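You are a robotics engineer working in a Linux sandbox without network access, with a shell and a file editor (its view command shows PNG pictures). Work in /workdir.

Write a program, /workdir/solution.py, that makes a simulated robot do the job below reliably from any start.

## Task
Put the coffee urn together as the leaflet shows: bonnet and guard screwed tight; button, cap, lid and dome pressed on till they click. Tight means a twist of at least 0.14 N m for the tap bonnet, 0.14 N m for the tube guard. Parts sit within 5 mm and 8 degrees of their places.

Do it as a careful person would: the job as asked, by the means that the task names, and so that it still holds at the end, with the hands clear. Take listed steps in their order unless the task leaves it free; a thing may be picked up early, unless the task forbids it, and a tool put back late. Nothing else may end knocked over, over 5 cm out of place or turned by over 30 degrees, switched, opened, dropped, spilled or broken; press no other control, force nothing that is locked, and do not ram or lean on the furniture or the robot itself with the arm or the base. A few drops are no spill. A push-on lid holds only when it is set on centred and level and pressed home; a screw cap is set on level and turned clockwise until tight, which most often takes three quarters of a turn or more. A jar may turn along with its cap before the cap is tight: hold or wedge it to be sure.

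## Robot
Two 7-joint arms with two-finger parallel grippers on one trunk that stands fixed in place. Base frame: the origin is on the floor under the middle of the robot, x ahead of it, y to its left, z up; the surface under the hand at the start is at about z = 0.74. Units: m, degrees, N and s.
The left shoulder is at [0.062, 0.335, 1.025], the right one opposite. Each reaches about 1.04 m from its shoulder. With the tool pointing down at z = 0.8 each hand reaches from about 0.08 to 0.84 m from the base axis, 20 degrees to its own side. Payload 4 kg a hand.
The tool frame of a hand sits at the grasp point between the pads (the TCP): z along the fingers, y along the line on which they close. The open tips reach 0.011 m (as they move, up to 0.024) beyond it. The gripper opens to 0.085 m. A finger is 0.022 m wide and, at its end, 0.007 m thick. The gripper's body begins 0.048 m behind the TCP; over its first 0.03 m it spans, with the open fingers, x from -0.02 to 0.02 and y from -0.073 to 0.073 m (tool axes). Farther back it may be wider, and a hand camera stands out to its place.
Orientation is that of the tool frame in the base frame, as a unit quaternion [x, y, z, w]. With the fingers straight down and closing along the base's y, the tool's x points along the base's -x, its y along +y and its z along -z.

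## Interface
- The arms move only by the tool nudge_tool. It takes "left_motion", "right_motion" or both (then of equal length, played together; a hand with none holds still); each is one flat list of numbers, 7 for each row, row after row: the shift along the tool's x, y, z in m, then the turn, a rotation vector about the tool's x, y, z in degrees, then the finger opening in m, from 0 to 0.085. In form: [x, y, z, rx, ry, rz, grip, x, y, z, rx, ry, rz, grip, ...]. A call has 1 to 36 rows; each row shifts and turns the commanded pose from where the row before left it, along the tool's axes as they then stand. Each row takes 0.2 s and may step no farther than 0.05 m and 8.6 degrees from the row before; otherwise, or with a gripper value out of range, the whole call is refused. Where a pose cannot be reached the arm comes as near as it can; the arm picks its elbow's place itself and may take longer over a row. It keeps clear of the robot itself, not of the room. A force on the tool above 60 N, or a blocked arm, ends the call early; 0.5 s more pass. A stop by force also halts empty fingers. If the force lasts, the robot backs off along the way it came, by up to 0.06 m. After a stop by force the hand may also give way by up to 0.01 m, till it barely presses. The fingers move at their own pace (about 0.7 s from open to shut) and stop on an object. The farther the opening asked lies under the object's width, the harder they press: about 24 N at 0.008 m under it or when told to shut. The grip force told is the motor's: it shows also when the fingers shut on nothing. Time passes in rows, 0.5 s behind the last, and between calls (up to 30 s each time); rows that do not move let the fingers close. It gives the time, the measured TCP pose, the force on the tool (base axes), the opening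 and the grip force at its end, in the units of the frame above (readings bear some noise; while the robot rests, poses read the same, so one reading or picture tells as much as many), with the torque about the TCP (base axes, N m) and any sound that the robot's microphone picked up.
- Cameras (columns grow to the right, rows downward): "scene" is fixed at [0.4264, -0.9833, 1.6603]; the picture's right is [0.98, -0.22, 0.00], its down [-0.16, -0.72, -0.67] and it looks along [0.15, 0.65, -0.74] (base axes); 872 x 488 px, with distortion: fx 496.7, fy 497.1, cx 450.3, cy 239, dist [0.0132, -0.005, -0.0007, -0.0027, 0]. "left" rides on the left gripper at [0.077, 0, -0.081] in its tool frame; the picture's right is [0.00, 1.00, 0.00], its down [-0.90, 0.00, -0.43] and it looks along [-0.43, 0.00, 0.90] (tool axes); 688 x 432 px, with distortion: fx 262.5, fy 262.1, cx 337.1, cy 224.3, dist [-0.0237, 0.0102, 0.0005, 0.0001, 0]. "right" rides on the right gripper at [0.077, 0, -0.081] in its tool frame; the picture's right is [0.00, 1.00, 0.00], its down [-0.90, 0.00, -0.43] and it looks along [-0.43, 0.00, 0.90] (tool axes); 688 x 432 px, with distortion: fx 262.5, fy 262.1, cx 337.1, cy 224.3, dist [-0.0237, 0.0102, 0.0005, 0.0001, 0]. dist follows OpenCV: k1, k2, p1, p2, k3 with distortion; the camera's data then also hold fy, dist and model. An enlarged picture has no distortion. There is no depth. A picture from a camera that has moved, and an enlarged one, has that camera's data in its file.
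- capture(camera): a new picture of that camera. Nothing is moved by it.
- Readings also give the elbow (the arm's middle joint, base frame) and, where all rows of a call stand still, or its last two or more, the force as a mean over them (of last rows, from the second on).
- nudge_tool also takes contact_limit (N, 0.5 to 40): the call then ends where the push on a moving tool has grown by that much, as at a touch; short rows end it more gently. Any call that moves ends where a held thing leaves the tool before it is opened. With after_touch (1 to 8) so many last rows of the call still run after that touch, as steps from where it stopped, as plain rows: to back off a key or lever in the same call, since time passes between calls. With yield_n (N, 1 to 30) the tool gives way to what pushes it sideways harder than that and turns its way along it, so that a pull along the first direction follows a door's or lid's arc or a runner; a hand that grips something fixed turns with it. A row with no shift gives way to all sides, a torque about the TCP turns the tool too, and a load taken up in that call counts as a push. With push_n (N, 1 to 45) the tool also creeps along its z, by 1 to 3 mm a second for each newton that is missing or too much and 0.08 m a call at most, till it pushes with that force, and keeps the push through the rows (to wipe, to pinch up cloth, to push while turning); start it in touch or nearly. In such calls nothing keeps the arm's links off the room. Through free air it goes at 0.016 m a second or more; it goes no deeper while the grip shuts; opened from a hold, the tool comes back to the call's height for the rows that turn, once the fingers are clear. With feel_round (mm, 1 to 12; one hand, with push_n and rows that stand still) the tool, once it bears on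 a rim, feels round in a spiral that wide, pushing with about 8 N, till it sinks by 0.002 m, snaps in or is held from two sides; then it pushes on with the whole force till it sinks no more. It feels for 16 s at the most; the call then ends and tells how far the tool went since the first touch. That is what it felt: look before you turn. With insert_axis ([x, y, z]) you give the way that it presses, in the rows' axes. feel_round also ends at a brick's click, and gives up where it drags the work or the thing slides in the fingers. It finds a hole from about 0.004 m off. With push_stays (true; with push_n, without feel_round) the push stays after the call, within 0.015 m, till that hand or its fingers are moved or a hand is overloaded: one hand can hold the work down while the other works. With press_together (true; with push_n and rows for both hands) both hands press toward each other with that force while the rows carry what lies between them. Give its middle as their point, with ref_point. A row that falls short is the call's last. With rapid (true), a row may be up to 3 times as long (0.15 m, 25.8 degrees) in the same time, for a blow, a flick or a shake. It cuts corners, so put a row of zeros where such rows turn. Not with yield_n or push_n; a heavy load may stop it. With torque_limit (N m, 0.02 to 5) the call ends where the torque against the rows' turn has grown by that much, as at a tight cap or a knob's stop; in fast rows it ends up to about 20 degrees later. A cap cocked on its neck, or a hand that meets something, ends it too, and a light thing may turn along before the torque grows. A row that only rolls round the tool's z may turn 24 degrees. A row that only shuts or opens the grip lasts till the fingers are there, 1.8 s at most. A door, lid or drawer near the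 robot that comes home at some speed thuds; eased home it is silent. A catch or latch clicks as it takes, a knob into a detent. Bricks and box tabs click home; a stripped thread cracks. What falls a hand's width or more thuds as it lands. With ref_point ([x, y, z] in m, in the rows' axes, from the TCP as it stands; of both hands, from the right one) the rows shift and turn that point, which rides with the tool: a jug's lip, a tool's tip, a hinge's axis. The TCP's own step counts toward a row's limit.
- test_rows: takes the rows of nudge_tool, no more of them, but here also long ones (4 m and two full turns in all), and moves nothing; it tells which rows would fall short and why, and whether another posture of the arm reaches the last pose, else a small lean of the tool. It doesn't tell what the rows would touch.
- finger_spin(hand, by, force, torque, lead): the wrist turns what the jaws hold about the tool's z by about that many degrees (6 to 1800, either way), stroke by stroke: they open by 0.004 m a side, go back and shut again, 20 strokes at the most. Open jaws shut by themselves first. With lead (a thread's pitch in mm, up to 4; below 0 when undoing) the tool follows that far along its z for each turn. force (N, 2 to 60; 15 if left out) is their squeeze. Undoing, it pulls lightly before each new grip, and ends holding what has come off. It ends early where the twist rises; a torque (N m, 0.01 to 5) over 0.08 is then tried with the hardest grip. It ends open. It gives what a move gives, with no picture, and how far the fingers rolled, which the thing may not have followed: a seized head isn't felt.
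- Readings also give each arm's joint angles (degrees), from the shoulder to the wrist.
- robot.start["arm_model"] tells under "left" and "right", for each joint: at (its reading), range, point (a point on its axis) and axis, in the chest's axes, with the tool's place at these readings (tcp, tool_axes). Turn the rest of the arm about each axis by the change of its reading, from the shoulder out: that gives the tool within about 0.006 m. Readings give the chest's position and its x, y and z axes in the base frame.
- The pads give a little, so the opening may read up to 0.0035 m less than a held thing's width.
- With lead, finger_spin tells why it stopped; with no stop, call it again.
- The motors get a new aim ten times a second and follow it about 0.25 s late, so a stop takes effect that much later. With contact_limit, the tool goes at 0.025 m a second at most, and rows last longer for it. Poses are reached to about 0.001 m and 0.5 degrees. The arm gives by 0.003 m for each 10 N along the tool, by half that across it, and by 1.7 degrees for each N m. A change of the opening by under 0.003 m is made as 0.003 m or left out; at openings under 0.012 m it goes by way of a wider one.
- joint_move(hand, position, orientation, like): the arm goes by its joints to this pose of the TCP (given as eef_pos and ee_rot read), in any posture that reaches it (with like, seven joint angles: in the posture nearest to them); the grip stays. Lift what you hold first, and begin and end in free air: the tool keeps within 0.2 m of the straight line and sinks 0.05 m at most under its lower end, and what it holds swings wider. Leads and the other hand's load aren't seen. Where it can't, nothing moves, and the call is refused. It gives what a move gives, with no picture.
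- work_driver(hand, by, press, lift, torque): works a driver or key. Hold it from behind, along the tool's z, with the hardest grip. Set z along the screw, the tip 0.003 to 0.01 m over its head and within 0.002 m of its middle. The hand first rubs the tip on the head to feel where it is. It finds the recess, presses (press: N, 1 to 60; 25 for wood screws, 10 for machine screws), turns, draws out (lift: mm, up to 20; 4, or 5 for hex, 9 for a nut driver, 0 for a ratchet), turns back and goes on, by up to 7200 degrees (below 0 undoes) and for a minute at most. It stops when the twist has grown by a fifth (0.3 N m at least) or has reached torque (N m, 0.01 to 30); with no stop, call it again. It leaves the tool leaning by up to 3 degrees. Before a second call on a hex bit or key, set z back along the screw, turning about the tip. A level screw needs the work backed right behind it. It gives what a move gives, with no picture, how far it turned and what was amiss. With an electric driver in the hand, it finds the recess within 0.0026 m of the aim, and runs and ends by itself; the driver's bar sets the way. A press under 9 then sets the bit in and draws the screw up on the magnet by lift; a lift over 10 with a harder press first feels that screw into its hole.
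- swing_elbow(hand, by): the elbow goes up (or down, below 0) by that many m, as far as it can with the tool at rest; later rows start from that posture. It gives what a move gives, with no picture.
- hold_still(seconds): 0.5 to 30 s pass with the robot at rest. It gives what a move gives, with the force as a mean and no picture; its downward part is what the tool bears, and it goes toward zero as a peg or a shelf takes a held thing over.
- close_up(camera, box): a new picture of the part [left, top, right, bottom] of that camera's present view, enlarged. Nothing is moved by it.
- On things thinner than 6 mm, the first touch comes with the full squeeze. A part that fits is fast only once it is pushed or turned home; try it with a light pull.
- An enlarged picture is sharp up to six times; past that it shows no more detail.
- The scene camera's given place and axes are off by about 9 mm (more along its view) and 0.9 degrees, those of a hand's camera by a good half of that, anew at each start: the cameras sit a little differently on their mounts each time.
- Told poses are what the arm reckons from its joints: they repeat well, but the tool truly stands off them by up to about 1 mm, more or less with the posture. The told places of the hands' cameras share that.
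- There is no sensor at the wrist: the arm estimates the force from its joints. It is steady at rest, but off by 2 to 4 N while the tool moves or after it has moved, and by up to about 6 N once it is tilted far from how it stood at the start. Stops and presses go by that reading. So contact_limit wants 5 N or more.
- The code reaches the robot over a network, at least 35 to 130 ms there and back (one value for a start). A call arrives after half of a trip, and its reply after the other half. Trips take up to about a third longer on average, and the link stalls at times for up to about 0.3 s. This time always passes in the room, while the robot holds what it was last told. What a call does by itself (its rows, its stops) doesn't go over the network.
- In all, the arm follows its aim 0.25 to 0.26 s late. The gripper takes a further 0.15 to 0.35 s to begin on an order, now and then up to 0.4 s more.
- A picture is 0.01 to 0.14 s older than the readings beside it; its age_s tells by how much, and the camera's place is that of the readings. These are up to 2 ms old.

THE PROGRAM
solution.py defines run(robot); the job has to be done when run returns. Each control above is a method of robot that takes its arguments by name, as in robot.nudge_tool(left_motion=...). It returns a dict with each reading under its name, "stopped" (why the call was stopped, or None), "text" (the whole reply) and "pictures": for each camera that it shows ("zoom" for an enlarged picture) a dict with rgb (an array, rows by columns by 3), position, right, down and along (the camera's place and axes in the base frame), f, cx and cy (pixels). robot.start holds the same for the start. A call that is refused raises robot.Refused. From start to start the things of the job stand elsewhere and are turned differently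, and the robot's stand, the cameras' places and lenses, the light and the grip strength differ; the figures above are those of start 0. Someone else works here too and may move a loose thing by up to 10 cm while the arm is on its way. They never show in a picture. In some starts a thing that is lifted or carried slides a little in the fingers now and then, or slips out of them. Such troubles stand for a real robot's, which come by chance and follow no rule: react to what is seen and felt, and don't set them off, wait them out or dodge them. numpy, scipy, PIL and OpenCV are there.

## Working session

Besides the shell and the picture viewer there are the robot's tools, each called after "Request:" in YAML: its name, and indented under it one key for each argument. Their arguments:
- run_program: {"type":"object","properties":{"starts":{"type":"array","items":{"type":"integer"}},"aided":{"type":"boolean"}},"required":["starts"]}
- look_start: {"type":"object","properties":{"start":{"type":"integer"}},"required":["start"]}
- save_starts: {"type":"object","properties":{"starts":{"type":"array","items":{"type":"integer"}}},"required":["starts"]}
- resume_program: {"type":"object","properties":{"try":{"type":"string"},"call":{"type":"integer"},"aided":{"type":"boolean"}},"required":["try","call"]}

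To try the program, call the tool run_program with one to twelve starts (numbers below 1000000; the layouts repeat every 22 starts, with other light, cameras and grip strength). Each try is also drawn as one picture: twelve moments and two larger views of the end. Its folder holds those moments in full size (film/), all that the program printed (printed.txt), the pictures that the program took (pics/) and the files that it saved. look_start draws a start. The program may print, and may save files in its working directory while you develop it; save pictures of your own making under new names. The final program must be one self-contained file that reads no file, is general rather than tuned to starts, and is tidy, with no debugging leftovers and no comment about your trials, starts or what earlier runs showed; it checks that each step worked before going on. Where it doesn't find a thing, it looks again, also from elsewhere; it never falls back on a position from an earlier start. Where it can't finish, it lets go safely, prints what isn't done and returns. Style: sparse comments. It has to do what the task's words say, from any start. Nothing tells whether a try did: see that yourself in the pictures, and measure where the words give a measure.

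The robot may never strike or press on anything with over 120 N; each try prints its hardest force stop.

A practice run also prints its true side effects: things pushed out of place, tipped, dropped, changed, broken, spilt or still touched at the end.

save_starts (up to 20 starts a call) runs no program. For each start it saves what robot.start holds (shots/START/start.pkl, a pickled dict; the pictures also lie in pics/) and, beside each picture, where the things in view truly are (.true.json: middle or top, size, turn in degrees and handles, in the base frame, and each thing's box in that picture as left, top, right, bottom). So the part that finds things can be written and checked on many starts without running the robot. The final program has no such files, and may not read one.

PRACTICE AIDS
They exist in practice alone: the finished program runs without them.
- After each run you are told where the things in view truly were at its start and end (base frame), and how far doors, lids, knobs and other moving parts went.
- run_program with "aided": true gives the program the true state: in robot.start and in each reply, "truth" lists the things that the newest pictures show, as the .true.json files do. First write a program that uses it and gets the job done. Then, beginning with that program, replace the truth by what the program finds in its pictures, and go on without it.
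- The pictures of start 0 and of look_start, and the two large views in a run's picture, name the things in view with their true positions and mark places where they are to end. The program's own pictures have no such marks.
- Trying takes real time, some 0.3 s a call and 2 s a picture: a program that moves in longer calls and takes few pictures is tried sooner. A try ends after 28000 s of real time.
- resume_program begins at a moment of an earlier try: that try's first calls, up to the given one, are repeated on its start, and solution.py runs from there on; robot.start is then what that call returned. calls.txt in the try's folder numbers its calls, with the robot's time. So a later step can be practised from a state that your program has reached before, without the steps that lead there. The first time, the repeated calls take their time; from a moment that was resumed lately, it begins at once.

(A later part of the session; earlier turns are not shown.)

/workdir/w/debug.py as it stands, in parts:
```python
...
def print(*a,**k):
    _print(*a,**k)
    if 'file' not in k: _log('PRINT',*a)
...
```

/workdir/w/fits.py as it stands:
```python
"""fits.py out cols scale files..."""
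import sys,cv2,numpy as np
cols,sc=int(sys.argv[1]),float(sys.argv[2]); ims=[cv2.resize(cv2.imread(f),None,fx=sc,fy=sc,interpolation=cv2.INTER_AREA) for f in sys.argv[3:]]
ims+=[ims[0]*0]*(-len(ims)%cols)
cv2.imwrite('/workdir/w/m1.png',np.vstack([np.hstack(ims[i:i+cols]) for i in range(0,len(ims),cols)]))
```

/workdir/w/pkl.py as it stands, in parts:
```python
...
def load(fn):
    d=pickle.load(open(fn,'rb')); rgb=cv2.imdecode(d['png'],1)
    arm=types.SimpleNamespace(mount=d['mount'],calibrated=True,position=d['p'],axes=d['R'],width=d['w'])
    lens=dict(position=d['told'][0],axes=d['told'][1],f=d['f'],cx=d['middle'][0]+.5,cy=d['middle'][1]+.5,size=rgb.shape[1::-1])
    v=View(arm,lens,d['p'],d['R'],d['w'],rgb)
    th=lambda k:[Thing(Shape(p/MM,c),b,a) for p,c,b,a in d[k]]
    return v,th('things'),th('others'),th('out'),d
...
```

```bash
cd /workdir; cat src/f_job.py
```

```text
# ---------------------------------------------------------------- the job

LOOKOUTS = {'left': [(0.50, 0.08, 1.06, -90, 0), (0.62, 0.02, 1.08, -30, 28), (0.66, 0.25, 1.08, -10, 28),
                     (0.50, 0.25, 1.06, 90, 0)],
            'right': [(0.50, -0.55, 1.06, -90, 0), (0.66, -0.50, 1.08, 0, 28), (0.66, -0.20, 1.08, 15, 28),
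                      (0.50, -0.28, 1.06, 90, 0)]}
THREAD_PITCH, THREAD_LENGTH = 1.5 * MM, 3 * 360


class Job(Bench):
    urn_lost, least_stroke = False, 60

    # ------------------------------------------------------------ moving

    def drive(self, arm, goal):
        arm.untangle()
        arm.reaim()
        for waypoint in self.route(arm, goal):
            for stage in between(arm.aim, waypoint, 0.4, 50):
                arrived = arm.go(stage, 0.025 if arm.load else 0.04) and norm(stage[:3] - arm.position) < 0.012
                self.check_grip(arm)
                arm.lift_elbow()
                arm.reaim()
                if not arrived:
                    raise Setback(f'the {arm.side} hand was held up on its way')

    def travel(self, arm, goal):
        other = self.arms[arm is self.arms[0]]
        if norm(other.position - other.park[:3]) > 0.02:
            self.drive(other, other.park)
        self.drive(arm, goal)

    def go_look(self, arm, things, pose):
        """Brings the camera, from near this pose, to where it sees the things."""
        back, side, up = grid([0, 0.015, 0.03, 0.05, 0.08, 0.11], [0, -0.03, 0.03], [0, 0.02, 0.05]).T
        shifts = np.outer(side, heading(pose[3] + 90)) - np.outer(back, heading(pose[3])) + np.outer(up, UP)
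        poses = pose + np.c_[shifts, np.zeros((len(shifts), 2))]
        self.travel(arm, self.viewpoint(arm, things, poses, 4 * norm(shifts) + 2 * np.abs(side)))

    @staticmethod
    def check_grip(arm):
        if arm.load and not arm.holding:
            arm.part.lose(arm.carried().centre, fallen=True)
            arm.load = None
            raise Setback(f'the {arm.part.name} slipped out of the fingers')

    # ------------------------------------------------------------ finding

    def look_round(self, vary=True):
        views = [arm.photograph() for arm in self.arms]
        for arm in self.arms:
            for pose in LOOKOUTS[arm.side]:
                with suppress(Setback):
                    self.travel(arm, pose + vary * self.random.uniform(-1, 1, 5) * [0.04, 0.04, 0, 20, 0])
                    views.append(arm.photograph())
        return views

    def spot_urn(self, views):
        foot = find_urn(views, self.area, 'steel' if len(self.stack('well')) > 3 else 'black')
        self.set_urn(foot, tap_bearing(views, foot, {site: self.stack(site)[-1] for site in ('socket', 'tap')}))
        self.urn_lost = False

    def spot(self, part, views, area, slack=0.0015):
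        """Takes the part to be where the views show it best, if they do."""
        part.base, known = None, [*self.solids(part, self.holder), self.leaflet]
        top = self.area + [0, -0.05, 0.012, -0.012]
        guesses = scan(views, part, np.clip(area, top[[0, 0, 2, 2]], top[[1, 1, 3, 3]]), slack, known)
        if guesses and guesses[0][0] > 0.035 * 0.8 ** len(part.missed_at[1:]):
            part.base, part.axis = guesses[0][1].base, guesses[0][1].axis
            if not part.stands and not part.lies:
                self.holder = Thing(HOLDER, np.r_[part.base[:2], TABLE])
        return part.base is not None

    def mask(self, views):
        for view, thing in product(views, self.solids()):
            if thing.shape.radius > 0.05:
                view.cover(thing.hull())
            view.cover(self.leaflet.hull())

    def survey(self):
        views = self.look_round(vary=self.foot is not None)
        self.area = find_table(views)
        self.spot_urn(views)
        self.leaflet = find_leaflet(views, self.area)
        parts = {part.name: part for part in self.parts}
        for names, slack in ((('spreader', 'lid', 'basket', 'button', 'dome', 'cap'), 0.007),
                             (('sleeve', 'bonnet', 'sight tube', 'stem', 'guard', 'plunger'), 0.0015)):
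            self.mask(views)
            for part in map(parts.get, names):
                self.spot(part, views, self.area, slack)
            calibrate(self.arms, views, [part for part in self.parts if part.base is not None and part.lean < 45])

    def look_near(self, place):
        arm, target = min(self.arms, key=lambda arm: norm(place - arm.shoulder)), np.r_[place[:2], TABLE]
        views, azimuth = [], bearing(place - arm.shoulder)
        for twist in (-70, 0, 70):
            poses = grid([0], [0], [0], azimuth + twist + np.array([0, -20, 20]), [10, 25, 40])
            poses[:, :3] = target - frames(poses) @ (arm.lens['position'] + 0.36 * unit(np.array([-0.2, 0, 1])))
            with suppress(Setback):
                self.travel(arm, self.viewpoint(arm, [Thing(HOLDER, target)], poses, np.abs(poses[:, 4] - 20) / 100))
                views.append(arm.photograph())
        return views

    def search(self, part):
        """Looks for a part round where it was last seen, and then all over the table."""
        near = [np.repeat(part.missed_at[-1][:2], 2) + [-0.16, 0.16] * 2] if len(part.missed_at) % 2 else []
        for area in [*near, self.area]:
            views = self.look_round() if area is self.area else self.look_near(part.missed_at[-1])
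            self.mask(views)
            for part.fallen in sorted({part.fallen, True}) if views else ():
                if self.spot(part, views, area):
                    return
        raise Setback(f'the {part.name} is not to be seen')

    def locate(self, arm, part):
        """Measures the place of a loose part from close by."""
        reach = 0.011 + part.shape.radius / 3
        view, others = arm.photograph([part], reach + 0.01), self.solids(part)
        spot = np.r_[part.centre[:2], part.base[2] - part.shape.rest(part.lean)]
        freedom, fits = np.r_[np.eye(6)[:3] * [[0.005], [0.005], [0.0008]], SPIN * 0.004 / part.extent], []
        for lean in part.likely_leans:
            yaws = np.arange(0, 360, 0.13 / part.extent) if 45 < lean < 135 else [0]
            fits.append(best_fit(view, [resting(part.shape, spot, yaw, lean) for yaw in yaws], freedom, others, reach))
        seen, quality = max(fits, key=lambda result: support(view, *result, others))
        if quality < 0.3:
            part.lose(part.centre)
            raise Setback(f'the {part.name} is not where it was')
        part.base, part.axis = np.r_[seen.base[:2], spot[2] + part.shape.rest(seen.lean)], seen.axis

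    def sight(self, arm, site):
        """Measures where a site of the urn is."""
        stack, load = self.stack(site), [arm.carried()] if arm.load else []
        view = arm.photograph(stack, 0.015)
        moved, quality = fit(view, stack, SLIDE * 0.004, self.solids(*stack) + load, 0.012)
        if quality < 0.25:
            self.urn_lost = True
            raise Setback('the urn is not where it was')
        place = moved[0].base
        yaw = self.yaw + wrap(bearing(place - self.foot) - self.yaw) if SITES[site] else self.yaw
        self.set_urn(place - heading(yaw) * SITES[site], yaw)

    def measure_load(self, arm):
        """Measures how the load sits between the pads, where it may have slid or pivoted."""
        (x, y, z), held, others = arm.axes.T, arm.carried(), self.solids()
        freedom = [np.r_[x * 1.5 * MM, 0, 0, 0], np.r_[y * 0.4 * MM, 0, 0, 0], np.r_[z * MM, 0, 0, 0],
                   np.r_[0, 0, 0, y * 0.04], np.r_[0, 0, 0, x * 0.006]]
        view, pivot = arm.photograph([held], 0.012), arm.position + z * (FINGERTIP - 0.008)
        sways = (0, -0.02, 0.02, -0.04, 0.04) if held.shape.height > 0.06 else (0,)
        seen, quality = best_fit(view, [held.turned(pivot, y * sway) for sway in sways], freedom, others, 0.004, pivot)
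        pitches = np.arange(-0.5, 0.51, 0.05) if quality < 0.45 else [0]
        guesses = [held.turned(pivot, y * pitch, -UP * slide * MM) for pitch, slide in grid(pitches, range(-2, 9, 2))]
        slid, better = best_fit(view, guesses, freedom, others, 0.006, pivot)
        if support(view, slid, better - 0.06, others) > support(view, seen, quality, others):
            seen, quality = slid, better
        if quality < 0.25:
            raise Setback(f'the {arm.part.name} has shifted in the fingers')
        arm.hold(seen)

    def inspect(self, arm, part, height):
        """Looks at the part's site, from up to three sides, for the part near this height."""
        berth, pose = self.berth(part, height), shifted(arm.pose, UP * 0.005)
        for twist in (0, 50, -50):
            with suppress(Setback):
                self.go_look(arm, [berth], pose + [0, 0, 0.02 * abs(twist) / 50, twist, 0])
                view = arm.photograph([berth], 0.015)
                seen, quality = best_fit(view, [berth], np.eye(6)[:3] * 0.002, self.solids(part), 0.005)
                if quality > 0.25 and norm((seen.base - berth.base)[:2]) < 0.005:
                    return seen
        return None

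    # ------------------------------------------------------------ handling

    def pick(self, part):
        """Takes the part up; returns the arm, and the place and pose where it is to go next."""
        for _ in range(4):
            arm, pose, place, aim = self.plan(part)
            arm.opening, before = part.width + 0.012, part.copy()
            self.go_look(arm, [part], shifted(pose, UP * self.hover_height(part, pose)))
            self.locate(arm, part)
            if norm(part.base - before.base) < 0.008 and part.axis @ before.axis > 0.97:
                pose[3] += wrap(bearing(part.axis) - bearing(before.axis)) * part.lies
                pose = part.gripping(part, pose)
                height = self.hover_height(part, pose)
                if np.isfinite(self.descents(arm, pose[None], height, arm.opening, part)[0]):
                    break
        else:
            raise Setback(f'no grip on the {part.name} is free')
        self.seize(arm, part, pose, height)
        arm.hold(part)
        arm.load.base[1] = arm.load.axis[1] = 0
        arm.part, part.base, part.fallen, part.missed_at = part, None, False, []
        arm.rise(height)
        self.check_grip(arm)
        return arm, place, aim

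    def seize(self, arm, part, pose, height):
        self.travel(arm, shifted(pose, UP * height))
        arm.settle(shifted(pose, UP * height), 0.6 * MM)
        if not arm.sink(height, 0.005):
            arm.rise(pose[2] + height - arm.position[2])
            raise Setback(f'the fingers met something above the {part.name}')
        arm.settle(pose, 0.8 * MM)
        arm.grip(part.width - 0.009)
        if not arm.holding or abs(arm.width - part.width) > 0.005:
            arm.grip(part.width + 0.016)
            arm.rise(height)
            raise Setback(f'the fingers missed the {part.name}')

    def haul_urn(self):
        """Drags the urn by its tap to where the hands have room for screwing."""
        self.least_stroke = 1
        pull, swing = self.handier_place()
        options = [(*option, arm) for arm in self.arms
                   for option in self.grasps(arm, TAP_GRIP, self.mounts['tap']).values()]
        if not options:
            raise Setback('the tap is out of reach')
        _, pose, arm = min(options, key=lambda option: option[0])
        arm.opening = TAP_GRIP.width + 0.012
        self.go_look(arm, self.stack('tap'), shifted(pose, UP * 0.045))
        self.sight(arm, 'tap')
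        self.seize(arm, TAP_GRIP, TAP_GRIP.gripping(self.mounts['tap'], pose), 0.04)
        lever = arm.aim[:3] - self.foot
        arm.follow(np.array([np.r_[self.foot + pull * share + turn(UP * np.radians(swing * share)) @ lever,
                                   arm.aim[3] + swing * share, arm.aim[4]] for share in np.linspace(0, 1, 25)]))
        arm.grip(TAP_GRIP.width + 0.012)
        arm.rise(0.045)
        self.set_urn(self.foot + pull, self.yaw + swing)
        self.urn_lost = True

    def let_go(self, arm):
        part, held = arm.part, arm.carried()
        arm.grip(part.width + 0.010)
        arm.load = None
        tips = arm.position[2] - FINGERTIP
        arm.rise(max(self.hover_height(held, arm.pose), part.fitted * (part.clear + 0.02 - tips)))

    def set_down(self, arm, place, aim):
        """Puts the load on the table."""
        self.travel(arm, shifted(arm.placing(place, aim[3])[0], UP * 0.035))
        with suppress(Setback):
            self.measure_load(arm)
        arm.settle(shifted(arm.placing(place, aim[3])[0], UP * 0.03), MM)
        arm.sink(0.024, 0.005)
        arm.sink(0.015, 0.0015)
        arm.rise(1.2 * MM)
        self.check_grip(arm)
        arm.part.base, arm.part.axis = np.r_[arm.carried().base[:2], place.base[2]], place.axis
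        self.let_go(arm)

    def insert(self, arm, part, yaw):
        """Lowers the load into its fitting, feeling round for the way in where it meets a rim."""
        for radius, slide in np.array([(0.7, 0), (1.3, 2), (2, 4), (3, 4)]) * MM:
            over = self.approach(arm, yaw)
            self.go_look(arm, self.stack(part.site), over)
            self.measure_load(arm)
            self.sight(arm, part.site)
            over = self.approach(arm, over[3])
            self.travel(arm, over)
            yaw, height, bottom = over[3], part.clear + GAP, self.lowest(arm, part, over[3])
            offsets = [np.zeros(3)] * 2 + list(heading(yaw + np.array([0, 180, 60, 240, 120, 300])) * radius)
            while offsets:
                arm.settle(shifted(arm.placing(self.berth(part, height), yaw)[0], offsets[0]))
                early = height > part.meet + 2 * GAP
                goal = part.meet + GAP if early else bottom - GAP * (bottom == part.seat)
                free = arm.sink(height - goal, 0.004 if early else 0.0015)
                self.check_grip(arm)
                height = arm.carried().base[2]
                if height < min(part.entered + slide, part.meet - 1.5 * MM):
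                    return
                if not free:
                    offsets.pop(0)
                    height += GAP
                    arm.rise(GAP)
            arm.rise(over[2] - arm.position[2], 0.005)
        raise Setback(f'the {part.name} does not go in')

    def press(self, arm, part):
        """Presses till it clicks; out on the pipe also inward, or the urn would tip."""
        inward = -heading(self.yaw) * 0.7 * max(SITES[part.site] - 0.06, 0) / (part.seat - TABLE)
        while not arm.clicked:
            if arm.force[2] > 42 or arm.carried().base[2] < part.seat - 0.005:
                raise Setback(f'the {part.name} does not click')
            arm.go(shifted(arm.aim, (inward - UP) * 1.2 * MM))

    def twist(self, arm, part, start, end, tilt):
        """Swings the open fingers to one yaw, grips, and turns to the other; tells how far it got."""
        poses = self.sweep(part, arm.aim[3], start, tilt)
        arm.follow(poses[1:])
        arm.settle(poses[-1], MM)
        arm.grip(part.width - 0.009)
        if not arm.holding:
            raise Setback(f'the fingers missed the {part.name}')
        poses = self.sweep(part, start, end, tilt)[1:]
        poses[:, 2] -= THREAD_PITCH * (start - poses[:, 3]) / 360 + 0.7 * MM
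        arm.follow(poses, torque_limit=0.4)
        arm.grip(part.width + 0.010)
        return start - arm.aim[3]

    def tighten(self, part):
        """Runs the part down its thread in long strokes, and makes it tight in short ones.

        Fingers that slip on a tight part drag the urn, least of all when they close across the pipe.
        """
        arm, start, end, tilt = self.stroke(part)
        arm.opening = part.width + 0.012
        self.go_look(arm, self.stack(part.site), shifted(self.sweep(part, start, end, tilt)[0], UP * 0.04))
        self.sight(arm, part.site)
        above = shifted(self.sweep(part, start, end, tilt)[0], UP * 0.03)
        self.travel(arm, above)
        arm.settle(above)
        try:
            if not arm.sink(0.03, 0.005):
                raise Setback(f'the fingers met something above the {part.name}')
            stalls = 0
            while part.thread > 35 and stalls < 3:
                gain = self.twist(arm, part, start, max(end, start - part.thread + 30), tilt)
                part.thread, stalls = part.thread - gain, (stalls + 1) * (gain < 25)
            yaws = np.linspace(start - 15, end + 15, 40)
            across = yaws[np.abs(heading(yaws) @ heading(self.yaw)).argmax()]
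            for _ in range(4):
                self.twist(arm, part, across + 15, across - 15, tilt)
        finally:
            arm.grip(part.width + 0.010)
            arm.rise(above[2] - arm.position[2])
        self.go_look(arm, self.stack(part.site), arm.pose)
        self.sight(arm, part.site)
        seen = self.inspect(arm, part, part.seat)
        if seen is None or seen.base[2] > part.seat + 0.0045:
            part.thread = 360
            raise Setback(f'the {part.name} is not seen to be screwed down')
        part.base[2] = part.seat

    def attach(self, arm, part, yaw):
        """Fits the load, lets it go and looks whether it sits."""
        arm.clicked = False
        self.insert(arm, part, yaw)
        if part.finish == 'press':
            self.press(arm, part)
        height = arm.carried().base[2] if part.finish == 'screw' else part.seat
        part.base, part.axis, part.fitted, part.thread = self.site(part.site, height), UP, True, THREAD_LENGTH
        self.let_go(arm)
        seen = self.inspect(arm, part, height)
        if seen is None:
            part.lose(part.centre, fallen=True)
            raise Setback(f'the {part.name} is not to be seen in its place')
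        if seen.base[2] > height + 0.005:
            part.base, part.fitted = seen.base, False
            raise Setback(f'the {part.name} sits too high')

    def lift_clear(self):
        """Draws a load up out of whatever it was being fitted to."""
        for arm in self.arms:
            if arm.load and norm((arm.carried().base - self.site(arm.part.site))[:2]) < 0.01:
                arm.rise(max(0, arm.part.clear + 0.015 - arm.carried().base[2]), 0.005)

    def advance(self, part, regrip):
        """Takes the next step that the part needs."""
        arm = next((arm for arm in self.arms if arm.load), None)
        if self.urn_lost:
            self.spot_urn(self.look_round())
        elif arm and regrip and part.stands:
            self.set_down(arm, *self.lay_by(arm))
        elif arm:
            self.attach(arm, part, arm.pose[3])
        elif part.base is None:
            self.search(part)
        elif len(self.stack('tap')) == 1 and self.leeway() < self.least_stroke:
            self.haul_urn()
        elif not part.fitted:
            arm, place, aim = self.pick(part)
            if place:
                self.set_down(arm, place, aim)
            else:
                self.attach(arm, part, aim[3])
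        else:
            if part.finish == 'screw':
                self.tighten(part)
            part.done = True

    def install(self, part):
        setbacks = 0
        for _ in range(30):
            try:
                self.advance(part, regrip=setbacks % 2 == 0)
            except Setback as setback:
                print(f'Trying again: {setback}.')
                setbacks += 1
                self.lift_clear()
            if part.done:
                return
            if setbacks > 11:
                break
        raise Setback(f'the {part.name} could not be fitted')

    def prepare(self):
        for _ in range(3):
            try:
                return self.survey()
            except Setback as setback:
                print(f'Looking again: {setback}.')
        raise Setback('the things on the table could not be made out')

    def withdraw(self):
        for arm in self.arms:
            if arm.load:
                with suppress(Setback):
                    self.set_down(arm, *self.lay_by(arm))
            if arm.load:
                arm.sink(0.4, 0.005)
                self.let_go(arm)
        for arm in self.arms:
            with suppress(Setback):
                self.drive(arm, arm.park)


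def run(robot):
    job = Job(robot)
    try:
        job.prepare()
        for part in job.parts:
            job.install(part)
    except (Setback, robot.Refused) as setback:
        print(f'Stopping: {setback}.')
    job.withdraw()
    undone = [part.name for part in job.parts if not part.done]
    print(f'Not done: {", ".join(undone)}.' if undone else 'The urn is together.')
```

```bash
cd /workdir; ls runs/024_start29 runs/024_start36; grep "PRINT\|TRUTH\|< survey\|< search\|< locate\|< plan" runs/024_start29/log.txt | cut -c1-220 | head -90
```

```text
runs/024_start29:
calls.txt
film
film.png
fits
log.txt
pics
printed.txt
solution.py
state_135.pkl
state_161.pkl
state_182.pkl
state_343.pkl
state_36.pkl
state_374.pkl
state_55.pkl
wide.pkl

runs/024_start36:
calls.txt
film
film.png
fits
log.txt
pics
printed.txt
solution.py
state_282.pkl
state_33.pkl
state_438.pkl
state_465.pkl
state_489.pkl
wide.pkl
36 t52 < survey STATE 36 urn err [8.3 4. ] 0.0 area [ 390. 1110. -850.  540.] plun:2 bonn:2 butt:1 sigh:3 guar:385 cap:3 stem:2 slee:2 bask:2 spre:1 lid:1 dome:1 mounts [array([ 0.6, -1.6, -1.5, -0.7,  0.6, -0.3]), array
36 t52 < plan right [-8.9  0. ] None [20.7  0. ] cpu0.2
39 t74 < locate err [ 1.6 -2.   0. ] tilt 0.0/0 cpu0.1
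55 t97 < plan right [ -5.8 -10. ] None [ 35.4 -10. ] cpu0.2
58 t101 < locate err [ 0.8 -1.9  0.5] tilt 0.0/0 cpu0.1
75 t124    TRUTH moved tap plunger [ 572. -143.  103.] 172.0 0 -> [ 573. -143.  103.] 173.0 4
76 t125    TRUTH moved tap plunger [ 573. -143.  103.] 173.0 4 -> [ 572. -143.  103.] 178.0 0
76 t125    TRUTH moved tap bonnet [ 574. -142.  110.] -109.0 6 -> [ 572. -143.  107.] -95.0 0
89 t144    TRUTH moved tap plunger [ 572. -143.  103.] 178.0 0 -> [ 571. -139.  103.] 176.0 0
89 t144    TRUTH moved tap bonnet [ 572. -143.  107.] -95.0 0 -> [ 571. -139.  106.] 78.0 0
135 t244 < plan right [-12.8   0. ] None [20.7  0. ] cpu0.2
139 t248 < locate err [ 1.6 -1.4  0.5] tilt 0.0/0 cpu0.1
161 t273 < plan right [-16.8   0. ] None [3.6 0. ] cpu0.1
164 t277 < locate err [ 1.2 -2.5  0.5] tilt 0.0/0 cpu0.1
182 t300 PRINT Trying again: no hand can bring the guard to the urn.
192 t313 < search err [361.1 145.3   0.4] tilt 91.6/92 cpu3.1
192 t313 PRINT Trying again: no hand can bring the guard to the urn.
222 t354 < search err [0.4 0.3 0.4] tilt 91.6/92 cpu9.1
222 t354 < plan right [ 15. -30.] [510.  70.   0.] [-32.9  60. ] cpu0.9
225 t369 < locate err [ 1.4 -1.1  0.4] tilt 91.6/92 cpu1.8
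244 t398 < plan right [42.1  0. ] None [18.3  0. ] cpu0.1
248 t404 < locate err [ 2.1 -0.7  0. ] tilt 0.0/0 cpu0.1
316 t529    TRUTH moved tap plunger [ 570. -140.  103.] 176.0 0 -> [ 570. -136.  103.] 175.0 0
316 t529    TRUTH moved tap bonnet [ 570. -141.  103.] -96.0 0 -> [ 569. -136.  103.] -98.0 0
316 t529    TRUTH moved tap button [ 570. -140.  127.] 121.0 0 -> [ 570. -136.  127.] 120.0 0
343 t572 < plan right [-9.3  0. ] None [18.3  0. ] cpu0.2
346 t576 < locate err [ 1.4 -2.9  0.7] tilt 0.0/0 cpu0.1
374 t608 < plan right [-42.7  20. ] None [15.4 20. ] cpu0.1
377 t611 < locate err [ 2.1 -1.8  0.2] tilt 0.0/0 cpu0.1
381 t617 PRINT Trying again: the stem slipped out of the fingers.
389 t626 < search err [ 2.2 -2.5  2.2] tilt 97.6/99 cpu2.2
389 t626 < plan left [-150.  -30.] [510. -50.   0.] [49.3 60. ] cpu0.9
396 t641 < locate err [-3.1 -2.8  2.2] tilt 97.6/99 cpu2.4
404 t654 PRINT Trying again: the fingers missed the stem.
404 t654 < plan left [-152.6  -30. ] [510. -50.   0.] [49.3 60. ] cpu0.9
406 t656 < locate err [-3.1 -2.9  2.2] tilt 97.6/99 cpu2.5
411 t666 PRINT Trying again: the fingers missed the stem.
411 t666 < plan left [-152.6  -30. ] [510. -50.   0.] [49.3 60. ] cpu0.9
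413 t669 < locate err [-3.2 -3.   2.2] tilt 97.6/99 cpu2.5
418 t679 PRINT Trying again: the fingers missed the stem.
418 t679 < plan left [-152.6  -30. ] [510. -50.   0.] [49.3 60. ] cpu0.8
420 t681 < locate err [-3.1 -3.1  2.2] tilt 97.6/99 cpu2.5
426 t692 PRINT Trying again: the fingers missed the stem.
426 t692 < plan left [-152.7  -30. ] [510. -50.   0.] [49.3 60. ] cpu0.9
428 t694 < locate err [-3.2 -3.   2.2] tilt 97.6/99 cpu2.3
433 t704 PRINT Trying again: the fingers missed the stem.
433 t704 < plan left [-153.9  -30. ] [510. -50.   0.] [49.3 60. ] cpu0.8
435 t706 < locate err [-3.1 -2.8  2.2] tilt 97.6/99 cpu2.3
441 t718 PRINT Trying again: the fingers missed the stem.
441 t718 < plan left [-153.9  -30. ] [510. -50.   0.] [49.3 60. ] cpu0.9
443 t720 < locate err [-3.  -2.9  2.2] tilt 97.6/99 cpu2.4
448 t730 PRINT Trying again: the fingers missed the stem.
448 t730 < plan left [-153.9  -30. ] [510. -50.   0.] [49.3 60. ] cpu0.9
450 t732 < locate err [-2.9 -3.1  2.2] tilt 97.6/99 cpu2.5
456 t744 PRINT Trying again: the fingers missed the stem.
456 t744 < plan left [-153.9  -30. ] [510. -50.   0.] [49.3 60. ] cpu0.9
458 t746 < locate err [-2.9 -3.2  2.2] tilt 97.6/99 cpu2.6
463 t756 PRINT Trying again: the fingers missed the stem.
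463 t756 < plan left [-153.9  -30. ] [510. -50.   0.] [49.3 60. ] cpu0.9
465 t759 < locate err [-2.6 -3.4  2.2] tilt 97.6/99 cpu2.6
471 t770 PRINT Trying again: the fingers missed the stem.
471 t770 < plan left [-153.7  -30. ] [510. -50.   0.] [49.3 60. ] cpu0.9
473 t772 < locate err [-2.8 -3.4  2.2] tilt 97.6/99 cpu2.5
478 t782 PRINT Trying again: the fingers missed the stem.
478 t782 PRINT Stopping: the stem could not be fitted.
483 t790 PRINT Not done: stem, sleeve, basket, spreader, lid, dome.
```

```bash
cd /workdir; cat w/debug.py; cat w/lg.sh
```

```text
# ================================================================ practice hooks
import pickle as _pk, time as _time, os as _os, traceback as _tb, resource as _res, json as _json
np.set_printoptions(precision=1, suppress=True, linewidth=200)
_NAMES={'plunger':'tap plunger','bonnet':'tap bonnet','button':'tap button','sight tube':'sight tube','guard':'tube guard','cap':'guard cap','stem':'pump stem','sleeve':'spacer sleeve','basket':'coffee basket','spreader':'spreader plate','lid':'urn lid','dome':'lid dome'}
_S=dict(n=0,truth={},job=None,clock=0,pic=0,part=None,ctx='')
_logf=open('log.txt','w',buffering=1)
def _log(*a): print('%d t%.0f'%(_S['n'],_S['clock']),*a,file=_logf)
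_print=print
def print(*a,**k):
    _print(*a,**k)
    if 'file' not in k: _log('PRINT',*a)
def _mm(v): return (np.array(v)-[0,0,TABLE])*1000
_call=Arm.call
class _Robot:
    def __init__(s,robot): s.robot,s.start,s.Refused=robot,robot.start,robot.Refused
    def __getattr__(s,name):
        def f(**kw):
            _S['n']+=1
            try: r=getattr(s.robot,name)(**kw)
            except s.Refused as e: _log('REFUSED',name,str(e)[:200]); raise
            _S['clock']=r.get('clock',_S['clock'])
            for t in r.get('truth') or []:
                o=_S['truth'].get(t['name']); _S['truth'][t['name']]=t
                if o and (norm(np.array(o['centre'])-t['centre'])>0.004 or abs(o['tilt']-t['tilt'])>3) and not(_S['part'] and _NAMES[_S['part'].name]==t['name'] and _S['part'].base is None): _log('   TRUTH moved',t['name'],_mm(o['centre']),o['yaw'],o['tilt'],'->',_mm(t['centre']),t['yaw'],t['tilt'])
            return r
        return f
def _c(self,control,**kw):
    r=_call(self,control,**kw)
    notes=[l for l in r['text'].split('\n') if l.strip() and not l.startswith(('left_','right_','chest','clock')) and 'joints allow' not in l and control not in('capture','close_up') and 'truth' not in l[:8]]
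    m=kw.get(self.side+'_motion'); o={k:v for k,v in kw.items() if not k.endswith('_motion') and k not in('box','camera','hand')}
    if control not in('capture','close_up'):
        _log('    .',self.side[0],control[:5].replace('nudge',''),len(m)//7 if m else '',''.join(k[0]+str(v) for k,v in o.items()),_mm(self.position),self.pose[3:],'F',self.force,'Tz%.2f'%self.torque[2],'T7%+.2f'%(-self.torque@self.axes[:,2]),'w%.1f'%(self.width*1000),('b%.1f'%((self.carried().base[2]-TABLE)*1000) if self.load else ''),('q%d,%d,%d'%tuple(self.joints[:3]) if (m and len(m)>28 and not o) or control!='nudge_tool' else ''),' | '.join(notes)[:260])
    return r
Arm.call=_c
def _true(name):
    t=_S['truth'].get(_NAMES[name]); return t
def _err(thing,name):
    t=_true(name)
    return 'no truth' if not t else 'err %s tilt %.1f/%s'%((thing.centre-t['centre'])*1000,thing.lean,t['tilt'])
def _uerr(job):
    u=_S['truth'].get('urn body')
    if not u: return ''
    c=np.array(u['centre'])-0.053*heading(u['yaw']-90.); return 'urn err %s %.1f'%((job.foot-c)[:2]*1000,wrap(job.yaw-u['yaw']+90))
_fit=fit
_os.makedirs('fits',exist_ok=True)
def fit(view,things,freedom,others=(),reach=0.0,pivot=None,*a,**k):
    out=_fit(view,things,freedom,others,reach,pivot,*a,**k)
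    return out if _S.get('quiet') else _rec(view,things,freedom,others,reach,pivot,out)
_fr=best_fit
def best_fit(view,guesses,freedom,others,reach,pivot=None):
    _S['quiet']=1; r=_fr(view,guesses,freedom,others,reach,pivot); _S['quiet']=0
    _rec(view,[min(guesses,key=lambda g:norm(g.base-r[0].base)+0.02*norm(g.axis-r[0].axis))],freedom,others,reach,pivot,([r[0]],r[1])); return r
def _rec(view,things,freedom,others,reach,pivot,out):
    _S['pic']+=1
    name='fits/%03d_%s_%s'%(_S['pic'],_S['part'].name.split()[-1] if _S['part'] else '',_S['ctx'])
    _log('  fit',name,'q%.2f'%out[1],'shift',(out[0][0].centre-things[0].centre)*1000,'turn %.1f'%np.degrees(np.arccos(np.clip(out[0][0].axis@things[0].axis,-1,1))))
    im=cv2.cvtColor(view.rgb,4).copy()
    for q in view.project(view.outline(out[0],others,7)[0]): cv2.circle(im,tuple(np.int32(np.clip(q,-999,9999)*16)),16,(255,0,255),-1,16,4)
    cv2.putText(im,name[5:]+' %.2f'%out[1],(4,22),0,0.8,(0,255,255),2); cv2.imwrite(name+'.jpg',im)
    key=lambda t:(t.shape.profile,t.shape.colour,t.base,t.axis)
    _pk.dump(dict(png=cv2.imencode('.png',view.rgb)[1],told=view.told,f=view.f,middle=view.middle,mount=view.arm.mount,p=view.arm.position,R=view.arm.axes,w=view.arm.width,things=[key(t) for t in things],others=[key(t) for t in others],freedom=freedom,reach=reach,pivot=pivot,out=[key(t) for t in out[0]],q=out[1],truth=dict(_S['truth'])),open(name+'.pkl','wb'))
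    return out
def _wrap(name,after=None):
    f=getattr(Job,name)
    def g(self,*a,**k):
        _S['job']=self; old=_S['ctx']; _S['ctx']=name
        if name=='install': _S['part']=a[0]
        _log('>',name,*[getattr(x,'name',getattr(x,'side',x if isinstance(x,str) else '')) for x in a]); t0=_time.process_time()
        try:
            r=f(self,*a,**k)
            if after: _log('<',name,after(self,r,*a),'cpu%.1f'%(_time.process_time()-t0))
            return r
        finally: _S['ctx']=old
    setattr(Job,name,g)
def _state(j):
    d=dict(area=j.area,foot=j.foot,yaw=j.yaw,leaflet=(j.leaflet.foot,bearing(j.leaflet.axes[:,0])),holder=j.holder and j.holder.base,mounts=[a.mount for a in j.arms],parts=[(p.base,p.axis,p.fitted,p.fallen,p.missed_at) for p in j.parts])
    _pk.dump(d,open('state_%d.pkl'%_S['n'],'wb')); return 'STATE %d'%_S['n']
def _sv(j,r): return _state(j)+' '+_uerr(j)+' area %s '%(j.area*1000)+' '.join('%s:%s'%(p.name[:4],'-' if p.base is None or not _true(p.name) else '%.0f'%(1000*norm(p.centre-_true(p.name)['centre']))) for p in j.parts)+' mounts %s'%[np.r_[a.mount[:3]*1000,np.degrees(a.mount[3:])] for a in j.arms]
_wrap('survey',_sv); _wrap('install',lambda j,r,p:_state(j))
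_wrap('locate',lambda j,r,arm,p:_err(p,p.name)); _wrap('sight',lambda j,r,*a:_uerr(j)); _wrap('measure_load',lambda j,r,arm,*a:_err(arm.carried(),arm.part.name))
_wrap('plan',lambda j,r,p:'%s %s %s %s'%(r[0].side,r[1][3:],r[2] and _mm(r[2].base),r[3][3:]))
_wrap('search',lambda j,r,p:_err(p,p.name)); _wrap('inspect',lambda j,r,arm,p,h:r and _err(r,p.name))
_ph=Arm.photograph
def _photo(self,things=(),*a):
    v=_ph(self,things,*a)
    if not len(things): _S.setdefault('wide',[]).append(dict(side=self.side,png=cv2.imencode('.png',v.rgb)[1],told=v.told,f=v.f,middle=v.middle,p=self.position,R=self.axes,w=self.width,mount=self.mount,n=_S['n'],ctx=_S['ctx'])); _pk.dump((_S['wide'],_S['truth'] if _S['ctx']=='survey' else _S.get('truth0'),_S['truth']),open('wide.pkl','wb'))
    if _S['ctx']=='survey': _S['truth0']=dict(_S['truth'])
    return v
Arm.photograph=_photo
for _n in('haul_urn','insert','tighten','set_down','let_go','pick'): _wrap(_n)
_run=run
def run(robot):
    if RESUME:
        def survey(j):
            d=_pk.load(open(RESUME,'rb')); j.area=d['area']; j.leaflet=Leaflet(*d['leaflet']); j.holder=None if d['holder'] is None else Thing(HOLDER,d['holder'])
            for a,m in zip(j.arms,d['mounts']): a.mount,a.calibrated,a.opening=m,True,min(0.085,float(a.width))
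            for p,s in zip(j.parts,d['parts']): p.base,p.axis,p.fitted,p.fallen,p.missed_at=s
            j.set_urn(d['foot'],d['yaw']); j.untangled=1; done=[p for p in j.parts if p.fitted]; inst=j.install
            j.install=lambda p: setattr(p,'done',True) if any(p is q for q in done) else inst(p)
        Job.survey=survey
    try: _run(_Robot(robot))
    except BaseException: _log(_tb.format_exc()); raise
    finally: _print('calls %d, robot time %.0f, cpu %.0f, mem %.0f MB'%(_S['n'],_S['clock'],_time.process_time(),_res.getrusage(0).ru_maxrss/1024))
#!/bin/bash
# lg.sh run from to [all]: log between call numbers
awk -v a=$2 -v b=$3 '$1+0>=a && $1+0<=b' /workdir/runs/$1/log.txt | ( [ "$4" ] && cat || grep -v '    \. \| > \(plan\|pick\|locate\|sight\|measure\|inspect\|let_go\)' ) | sed 's/  */ /g; s/\[ /[/g; s/ \]/]/g; s/fits\///; s/ cpu0\.[0-9]//; s/stopped in row \([0-9]*\) ([a-z]* hand): the force on the tool changed.*/TOUCH\1/; s/stopped in row \([0-9]*\) ([a-z]* hand): the torque grew.*/TORQUE\1/' | cut -c1-${W:-170}
```

```bash
cd /workdir; W=200 w/lg.sh 024_start29 374 412 all; ls runs/024_start29/fits | grep jpg | tail -32; cat runs/024_start29/printed.txt | tail -8
```

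```text
374 t608 fit 041_cap_inspect q0.83 shift [0.9 0.3 1.5] turn 0.0
374 t608 < inspect err [2.9 -1.8 1.2] tilt 0.0/0
374 t608 < install STATE 374 cpu1.5
374 t608 > install stem
374 t608 > pick stem
374 t608 > plan stem
374 t608 < plan right [-42.7 20.] None [15.4 20.]
375 t609 . r 4 [525.2 -178.3 230.9] [-8.1 2.2] F [1.5 1.1 0.4] Tz-0.02 T7-0.02 w20.4 
376 t611 . r 6 [501.8 -194.6 175.5] [-42.4 19.9] F [0.2 1.7 -1.4] Tz0.00 T7+0.02 w20.4 q45,25,22 
376 t611 > locate right stem
377 t611 fit 042_stem_locate q0.70 shift [0.9 -0.9 0.2] turn 0.0
377 t611 < locate err [2.1 -1.8 0.2] tilt 0.0/0
378 t612 . r 1 [503.2 -195.5 175.5] [-42.5 20.] F [1.2 2. -0.7] Tz-0.12 T7+0.01 w20.4 
379 t614 . r 9 c6 [503.6 -195.6 133.3] [-42.6 20.1] F [1. 0.4 0.9] Tz-0.04 T7-0.02 w20.4 
380 t616 . r 1 [503.4 -195.8 133.1] [-42.6 19.9] F [0. 0. 0.4] Tz0.00 T7+0.00 w7.5 
381 t617 . r 4 [503.3 -195.2 174.7] [-42.4 19.9] F [1.1 1.3 -0.7] Tz-0.17 T7-0.13 w0.0 b41.6 stopped in row 4 (right hand): the held thing left the tool; the commanded pose is now the measured one
381 t617 PRINT Trying again: the stem slipped out of the fingers.
381 t617 > search stem
382 t619 . r 4 [433.1 -101.8 243.5] [-52.7 25.1] F [2.9 0.9 0.9] Tz-0.12 T7+0.06 w0.0 
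384 t621 . r 6 [444.6 -157.6 255.4] [-17.8 17.7] F [1.6 1. 1.] Tz-0.15 T7-0.09 w0.0 q49,10,18 
385 t623 . r 6 [455.4 -213.1 266.3] [17.2 10.] F [1.3 0. 1.6] Tz-0.03 T7-0.05 w0.0 q29,9,15 
387 t624 . r 6 [477.8 -264.8 256.1] [52.5 17.7] F [0.8 0.6 0.5] Tz-0.06 T7-0.04 w0.0 q9,11,13 
388 t626 . r 6 [500.5 -317.2 243.9] [87.2 24.9] F [3.5 0.7 -0.1] Tz0.28 T7+0.14 w0.0 q-8,23,10 
389 t626 < search err [2.2 -2.5 2.2] tilt 97.6/99 cpu2.2
389 t626 > pick stem
389 t626 > plan stem
389 t626 < plan left [-150. -30.] [510. -50. 0.] [49.3 60.]
390 t631 . r 7 [464.7 -368.6 312.1] [43.2 12.6] F [0.2 1.4 2.1] Tz0.00 T7+0.06 w0.0 q2,8,19 
391 t633 . r 7 [429.6 -419.5 380.6] [-0.1 -0.1] F [-1.2 -0.3 0.] Tz0.02 T7+0.02 w0.0 q6,9,24 
392 t635 . l 6 [419.2 204.1 306.9] [-34.7 -6.7] F [1.5 -0.6 0.7] Tz-0.08 T7-0.08 w20.1 q28,15,10 
393 t637 . l 6 [408.1 78.3 235.] [-69.5 -13.4] F [0.6 -0.4 -0.2] Tz-0.09 T7-0.04 w20.1 q40,28,0 
394 t639 . l 6 [397.9 -48.2 162.7] [-104.2 -20.3] F [0.5 -0.6 0.7] Tz-0.09 T7-0.11 w20.1 q54,43,-4 
395 t641 . l 7 [371.7 -277.6 85.1] [-149.6 -30.3] F [0.8 0.3 0.5] Tz-0.23 T7-0.19 w20.1 q74,72,-6 
395 t641 > locate left stem
396 t641 fit 043_stem_locate q0.13 shift [-22.3 4.8 -0.4] turn 0.0
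396 t641 fit 044_stem_locate q0.56 shift [-5.3 -0.3 -0.2] turn 1.2
396 t641 fit 045_stem_locate q0.13 shift [-2.4 1.5 -0.2] turn 0.0
396 t641 < locate err [-3.1 -2.8 2.2] tilt 97.6/99 cpu2.4
397 t644 . l 1 [365.6 -275.7 85.6] [-152.4 -30.3] F [0.4 -1.2 0.7] Tz0.06 T7-0.00 w20.1 
398 t645 . l 2 [363.7 -276. 84.3] [-152.3 -30.3] F [0.6 -0.9 0.7] Tz0.06 T7+0.09 w20.1 
399 t646 . l 2 [365.2 -275.8 85.] [-152.3 -30.3] F [-0.1 0.3 -0.4] Tz-0.09 T7+0.03 w20.1 
400 t647 . l 2 [364.5 -275.7 86.] [-152.3 -30.3] F [-0.3 0.1 -0.2] Tz0.05 T7+0.05 w20.1 
401 t650 . l 12 c6 [364.1 -276.1 29.2] [-152.3 -30.2] F [0.5 -0.9 0.5] Tz-0.14 T7-0.16 w20.1 
402 t651 . l 1 [364.2 -276.1 29.7] [-152.3 -30.2] F [0.4 -0.8 0.3] Tz-0.13 T7-0.14 w0.0 
403 t653 . l 1 [364.2 -276.1 29.7] [-152.3 -30.2] F [0.4 -0.8 0.3] Tz-0.14 T7-0.15 w24.1 
404 t654 . l 5 [364. -275.6 85.3] [-152.3 -30.2] F [1.3 -0.3 0.2] Tz-0.09 T7-0.11 w24.1 q74,69,-6 
404 t654 PRINT Trying again: the fingers missed the stem.
404 t654 > pick stem
404 t654 > plan stem
404 t654 < plan left [-152.6 -30.] [510. -50. 0.] [49.3 60.]
405 t656 . l 1 [364.1 -276. 86.3] [-152.3 -30.2] F [1.1 -0.3 0.5] Tz-0.15 T7-0.17 w20.1 
405 t656 > locate left stem
406 t656 fit 046_stem_locate q0.18 shift [-16.6 9.1 -0.3] turn 0.0
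406 t656 fit 047_stem_locate q0.57 shift [0. -0.1 0.4] turn 0.7
406 t656 fit 048_stem_locate q0.20 shift [-8.3 -12.9 -1.2] turn 0.0
406 t656 < locate err [-3.1 -2.9 2.2] tilt 97.6/99 cpu2.5
407 t660 . l 1 [364.1 -276. 86.3] [-152.3 -30.2] F [1.2 -0.3 0.5] Tz-0.14 T7-0.16 w20.1 
408 t662 . l 12 c6 [364.5 -276.1 28.2] [-152.1 -30.3] F [0.1 -0.2 -0.1] Tz-0.12 T7-0.03 w20.1 
409 t664 . l 1 [364.4 -275.9 29.2] [-152.7 -30.3] F [0.4 0. -0.4] Tz-0.09 T7-0.06 w0.0 
410 t665 . l 1 [364.4 -275.9 29.2] [-152.7 -30.3] F [0.4 -0.1 -0.3] Tz-0.09 T7-0.06 w24.1 
411 t666 . l 5 [364. -276.2 85.9] [-152.8 -30.2] F [0.5 -0.9 -0.4] Tz-0.03 T7-0.02 w24.1 q74,69,-6 
411 t666 PRINT Trying again: the fingers missed the stem.
411 t666 > pick stem
411 t666 > plan stem
411 t666 < plan left [-152.6 -30.] [510. -50. 0.] [49.3 60.]
412 t669 . l 1 [364. -276.1 85.7] [-152.4 -30.2] F [0.3 -1.5 -0.3] Tz-0.03 T7-0.10 w20.1 
412 t669 > locate left stem
044_stem_locate.jpg
045_stem_locate.jpg
046_stem_locate.jpg
047_stem_locate.jpg
048_stem_locate.jpg
049_stem_locate.jpg
050_stem_locate.jpg
051_stem_locate.jpg
052_stem_locate.jpg
053_stem_locate.jpg
054_stem_locate.jpg
055_stem_locate.jpg
056_stem_locate.jpg
057_stem_locate.jpg
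058_stem_locate.jpg
059_stem_locate.jpg
060_stem_locate.jpg
061_stem_locate.jpg
062_stem_locate.jpg
063_stem_locate.jpg
064_stem_locate.jpg
065_stem_locate.jpg
066_stem_locate.jpg
067_stem_locate.jpg
068_stem_locate.jpg
069_stem_locate.jpg
070_stem_locate.jpg
071_stem_locate.jpg
072_stem_locate.jpg
073_stem_locate.jpg
074_stem_locate.jpg
075_stem_locate.jpg
Trying again: the fingers missed the stem.
Trying again: the fingers missed the stem.
Trying again: the fingers missed the stem.
Trying again: the fingers missed the stem.
Trying again: the fingers missed the stem.
Stopping: the stem could not be fitted.
Not done: stem, sleeve, basket, spreader, lid, dome.
calls 483, robot time 790, cpu 85, mem 387 MB
```

```bash
cd /workdir; python3 w/fits.py 2 0.8 runs/024_start29/fits/044_stem_locate.jpg runs/024_start29/fits/047_stem_locate.jpg; python3 - <<'E'
import pickle
d=pickle.load(open('runs/024_start29/fits/047_stem_locate.pkl','rb'))
print(d['truth']['pump stem']); print(d['out'][0][2:], d['mount'], d['p'])
E
```

```text
{'name': 'pump stem', 'centre': [0.424, -0.244, 0.75], 'size': [0.04, 0.04, 0.128], 'yaw': 79.0, 'tilt': 99, 'foot_top_z': [0.717, 0.784]}
(array([ 0.47744882, -0.21760172,  0.76106073]), array([-0.88024426, -0.45571734, -0.13225639])) [ 0.00064665 -0.00156724 -0.00146818 -0.01159729  0.0096819  -0.00541701] [ 0.3641 -0.276   0.8263]
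```

View /workdir/w/m1.png

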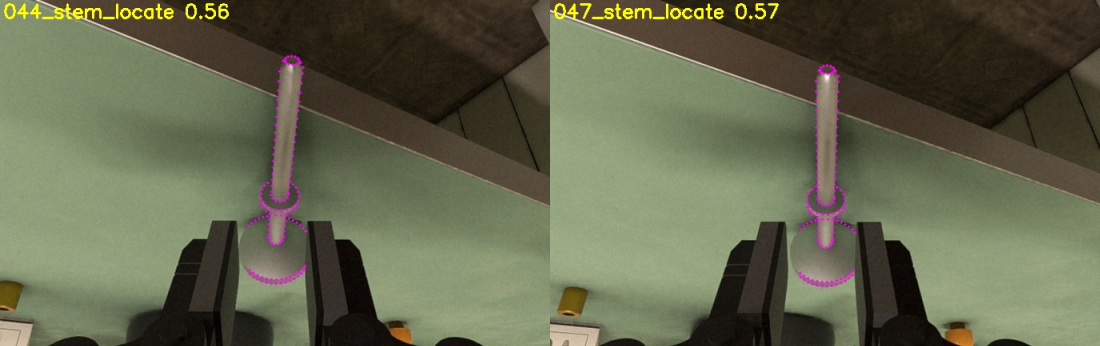

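```bash
cd /workdir; grep "PRINT\|TRUTH\|< survey\|< search\|< locate\|< plan" runs/024_start36/log.txt | cut -c1-200 | head -90
```

```text
33 t42 < survey STATE 33 urn err [0.  3.2] 0.0 area [ 340. 1045. -845.  535.] plun:234 bonn:1 butt:2 sigh:1 guar:217 cap:2 stem:417 slee:2 bask:2 spre:2 lid:2 dome:2 mounts [array([-1. , -5. , -6.4,  
33 t42 < plan right [ -6.5 -10. ] None [ 22.9 -10. ] cpu0.1
37 t66 PRINT Trying again: the plunger is not where it was.
38 t68    TRUTH moved pump stem [ 370. -376.   64.] -133.0 0 -> [ 362. -338.   64.] -139.0 32
39 t70    TRUTH moved pump stem [ 362. -338.   64.] -139.0 32 -> [ 351. -286.   12.] -173.0 98
47 t80 < search err [-238.2  105.7  -17. ] tilt 90.0/0 cpu1.2
47 t80 < plan right [-75. -30.] [420.  55.   0.] [-57.6  60. ] cpu0.9
53 t91 PRINT Trying again: the plunger is not where it was.
82 t127 < search err [ 189.6 -172.6  -17. ] tilt 90.0/0 cpu8.6
82 t127 < plan right [-180.  -30.] [457.7 -47.3   8. ] [ 45. -30.] cpu0.9
90 t150 PRINT Trying again: the plunger is not where it was.
101 t165 < search err [ 184.1 -209.6  -17. ] tilt 90.0/0 cpu3.4
101 t165 < plan right [-180.  -30.] [457.7 -47.3   8. ] [ 45. -30.] cpu0.9
108 t181 < locate err [ 182.4 -210.9  -17. ] tilt 90.0/0 cpu1.3
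108 t181 PRINT Trying again: no hand can bring the plunger to the urn.
140 t227 < search err [186.6  76.6 -17. ] tilt 90.0/0 cpu10.3
140 t227 PRINT Trying again: no hand can bring the plunger to the urn.
151 t254 < search err [187.1  20.2 -17. ] tilt 90.0/0 cpu4.8
151 t254 < plan right [ 0. 10.] [402.3  72.7   8. ] [-45.  10.] cpu1.0
154 t263 < locate err [186.2  28.5 -17. ] tilt 90.0/0 cpu1.5
154 t263 PRINT Trying again: no hand can bring the plunger to the urn.
184 t305 < search err [ 186.6 -169.6  -17. ] tilt 90.0/0 cpu11.9
184 t305 PRINT Trying again: no hand can bring the plunger to the urn.
193 t330 < search err [ 184.1 -209.6  -17. ] tilt 90.0/0 cpu3.8
193 t330 < plan right [-180.  -30.] [457.7 -47.3   8. ] [ 45. -30.] cpu1.1
200 t346 < locate err [ 182.3 -210.4  -17. ] tilt 90.0/0 cpu1.5
200 t346 PRINT Trying again: no hand can bring the plunger to the urn.
233 t392 < search err [166.8  -7.6 -17. ] tilt 90.0/0 cpu10.3
233 t392 < plan right [-60.  10.] [402.3  72.7   8. ] [135.  10.] cpu1.0
237 t409 PRINT Trying again: the plunger is not where it was.
247 t424 < search err [ 8.4 -1.5  0. ] tilt 180.0/0 cpu4.8
247 t424 < plan right [96.4 60. ] [457.7 -47.3   8. ] [ 45. -30.] cpu1.0
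250 t434 < locate err [-1.5 -0.9  0. ] tilt 0.0/0 cpu1.2
250 t434 < plan right [-53.7 -10. ] None [ 22.9 -10. ] cpu0.1
256 t443 < locate err [ 1.4 -0.3  0. ] tilt 0.0/0 cpu1.7
282 t480 < plan right [8.2 0. ] None [67.7  0. ] cpu0.2
286 t488    TRUTH moved tap bonnet [ 677. -408.    7.] -74.0 0 -> [ 654. -450.    7.] -80.0 0
287 t488 PRINT Trying again: the bonnet is not where it was.
301 t506 < search err [-0.  -1.1  0.5] tilt 0.0/0 cpu0.8
301 t506 < plan right [-14.1   0. ] None [67.7  0. ] cpu0.1
304 t510 < locate err [0.8 0.7 0.5] tilt 0.0/0 cpu0.1
379 t660 PRINT Trying again: the urn is not where it was.
438 t732 < plan right [ 32.9 -10. ] None [ 23.2 -10. ] cpu0.2
442 t737 < locate err [0.1 1.9 0.5] tilt 0.0/0 cpu0.1
465 t765 < plan right [-84.8   0. ] None [77.3  0. ] cpu0.1
470 t772 < locate err [ 1.4 -0.9  0.5] tilt 0.0/0 cpu0.1
489 t799 < plan right [-180.  -30.] [ 460. -645.    0.] [67.1 60. ] cpu0.9
498 t815 PRINT Trying again: the guard is not where it was.
510 t832 < search err [212.6  54.9   0.4] tilt 91.6/92 cpu4.9
510 t832 < plan right [-180.  -30.] [ 460. -645.    0.] [67.1 60. ] cpu1.0
518 t850 PRINT Trying again: the guard is not where it was.
549 t894 < search err [207.7  58.3   0.4] tilt 91.6/92 cpu13.7
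549 t894 < plan right [-15.  20.] [ 491.1 -613.9   13.7] [45. 20.] cpu1.1
553 t914 PRINT Trying again: the guard is not where it was.
561 t926 < search err [205.2  17.5   0.4] tilt 91.6/92 cpu5.2
561 t926 < plan right [15. 30.] [ 460.  -601.    13.7] [-90.  30.] cpu1.0
563 t933 PRINT Trying again: the guard is not where it was.
593 t976 < search err [177.6 262.9   0.4] tilt 91.6/92 cpu12.3
593 t976 PRINT Trying again: no hand can bring the guard to the urn.
604 t1003 < search err [209.5 105.2   0.4] tilt 91.6/92 cpu5.3
604 t1003 < plan right [-15.  10.] [ 428.9 -676.1   13.7] [45. 10.] cpu1.0
607 t1013 PRINT Trying again: the guard is not where it was.
637 t1052 < search err [173.1   4.6   0.4] tilt 91.6/92 cpu12.6
637 t1052 < plan right [-60.  40.] [ 460. -645.    0.] [ 37.1 -50. ] cpu0.9
643 t1076 < locate err [179.8   5.4   0.4] tilt 91.6/92 cpu1.7
643 t1076 < plan right [-90.  40.] [ 428.9 -676.1   13.7] [45. 40.] cpu1.0
644 t1080    TRUTH moved leaflet [ 861. -509.  133.] -90.0 0 -> [ 876. -511.  133.] -89.0 0
645 t1080 PRINT Trying again: the guard is not where it was.
654 t1092 < search err [223.7  59.1   0.4] tilt 91.6/92 cpu3.3
654 t1092 PRINT Trying again: no hand can bring the guard to the urn.
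686 t1137 < search err [222.5 293.    0.4] tilt 91.6/92 cpu12.2
686 t1137 PRINT Trying again: no hand can bring the guard to the urn.
697 t1166 < search err [226.  190.    0.4] tilt 91.6/92 cpu5.7
697 t1166 < plan right [ 0. 10.] [ 428.9 -676.1   13.7] [45. 10.] cpu1.1
700 t1176 PRINT Trying again: the guard is not where it was.
728 t1214 < search err [222.5 151.2   0.4] tilt 91.6/92 cpu12.4
728 t1214 < plan right [-15.  10.] [ 428.9 -676.1   13.7] [45. 10.] cpu1.0
732 t1233 PRINT Trying again: the guard is not where it was.
741 t1246 < search err [222.9 223.6   0.4] tilt 91.6/92 cpu5.1
741 t1246 PRINT Trying again: no hand can bring the guard to the urn.
741 t1246 PRINT Stopping: the guard could not be fitted.
743 t1256 PRINT Not done: guard, cap, stem, sleeve, basket, spreader, lid, dome.
```

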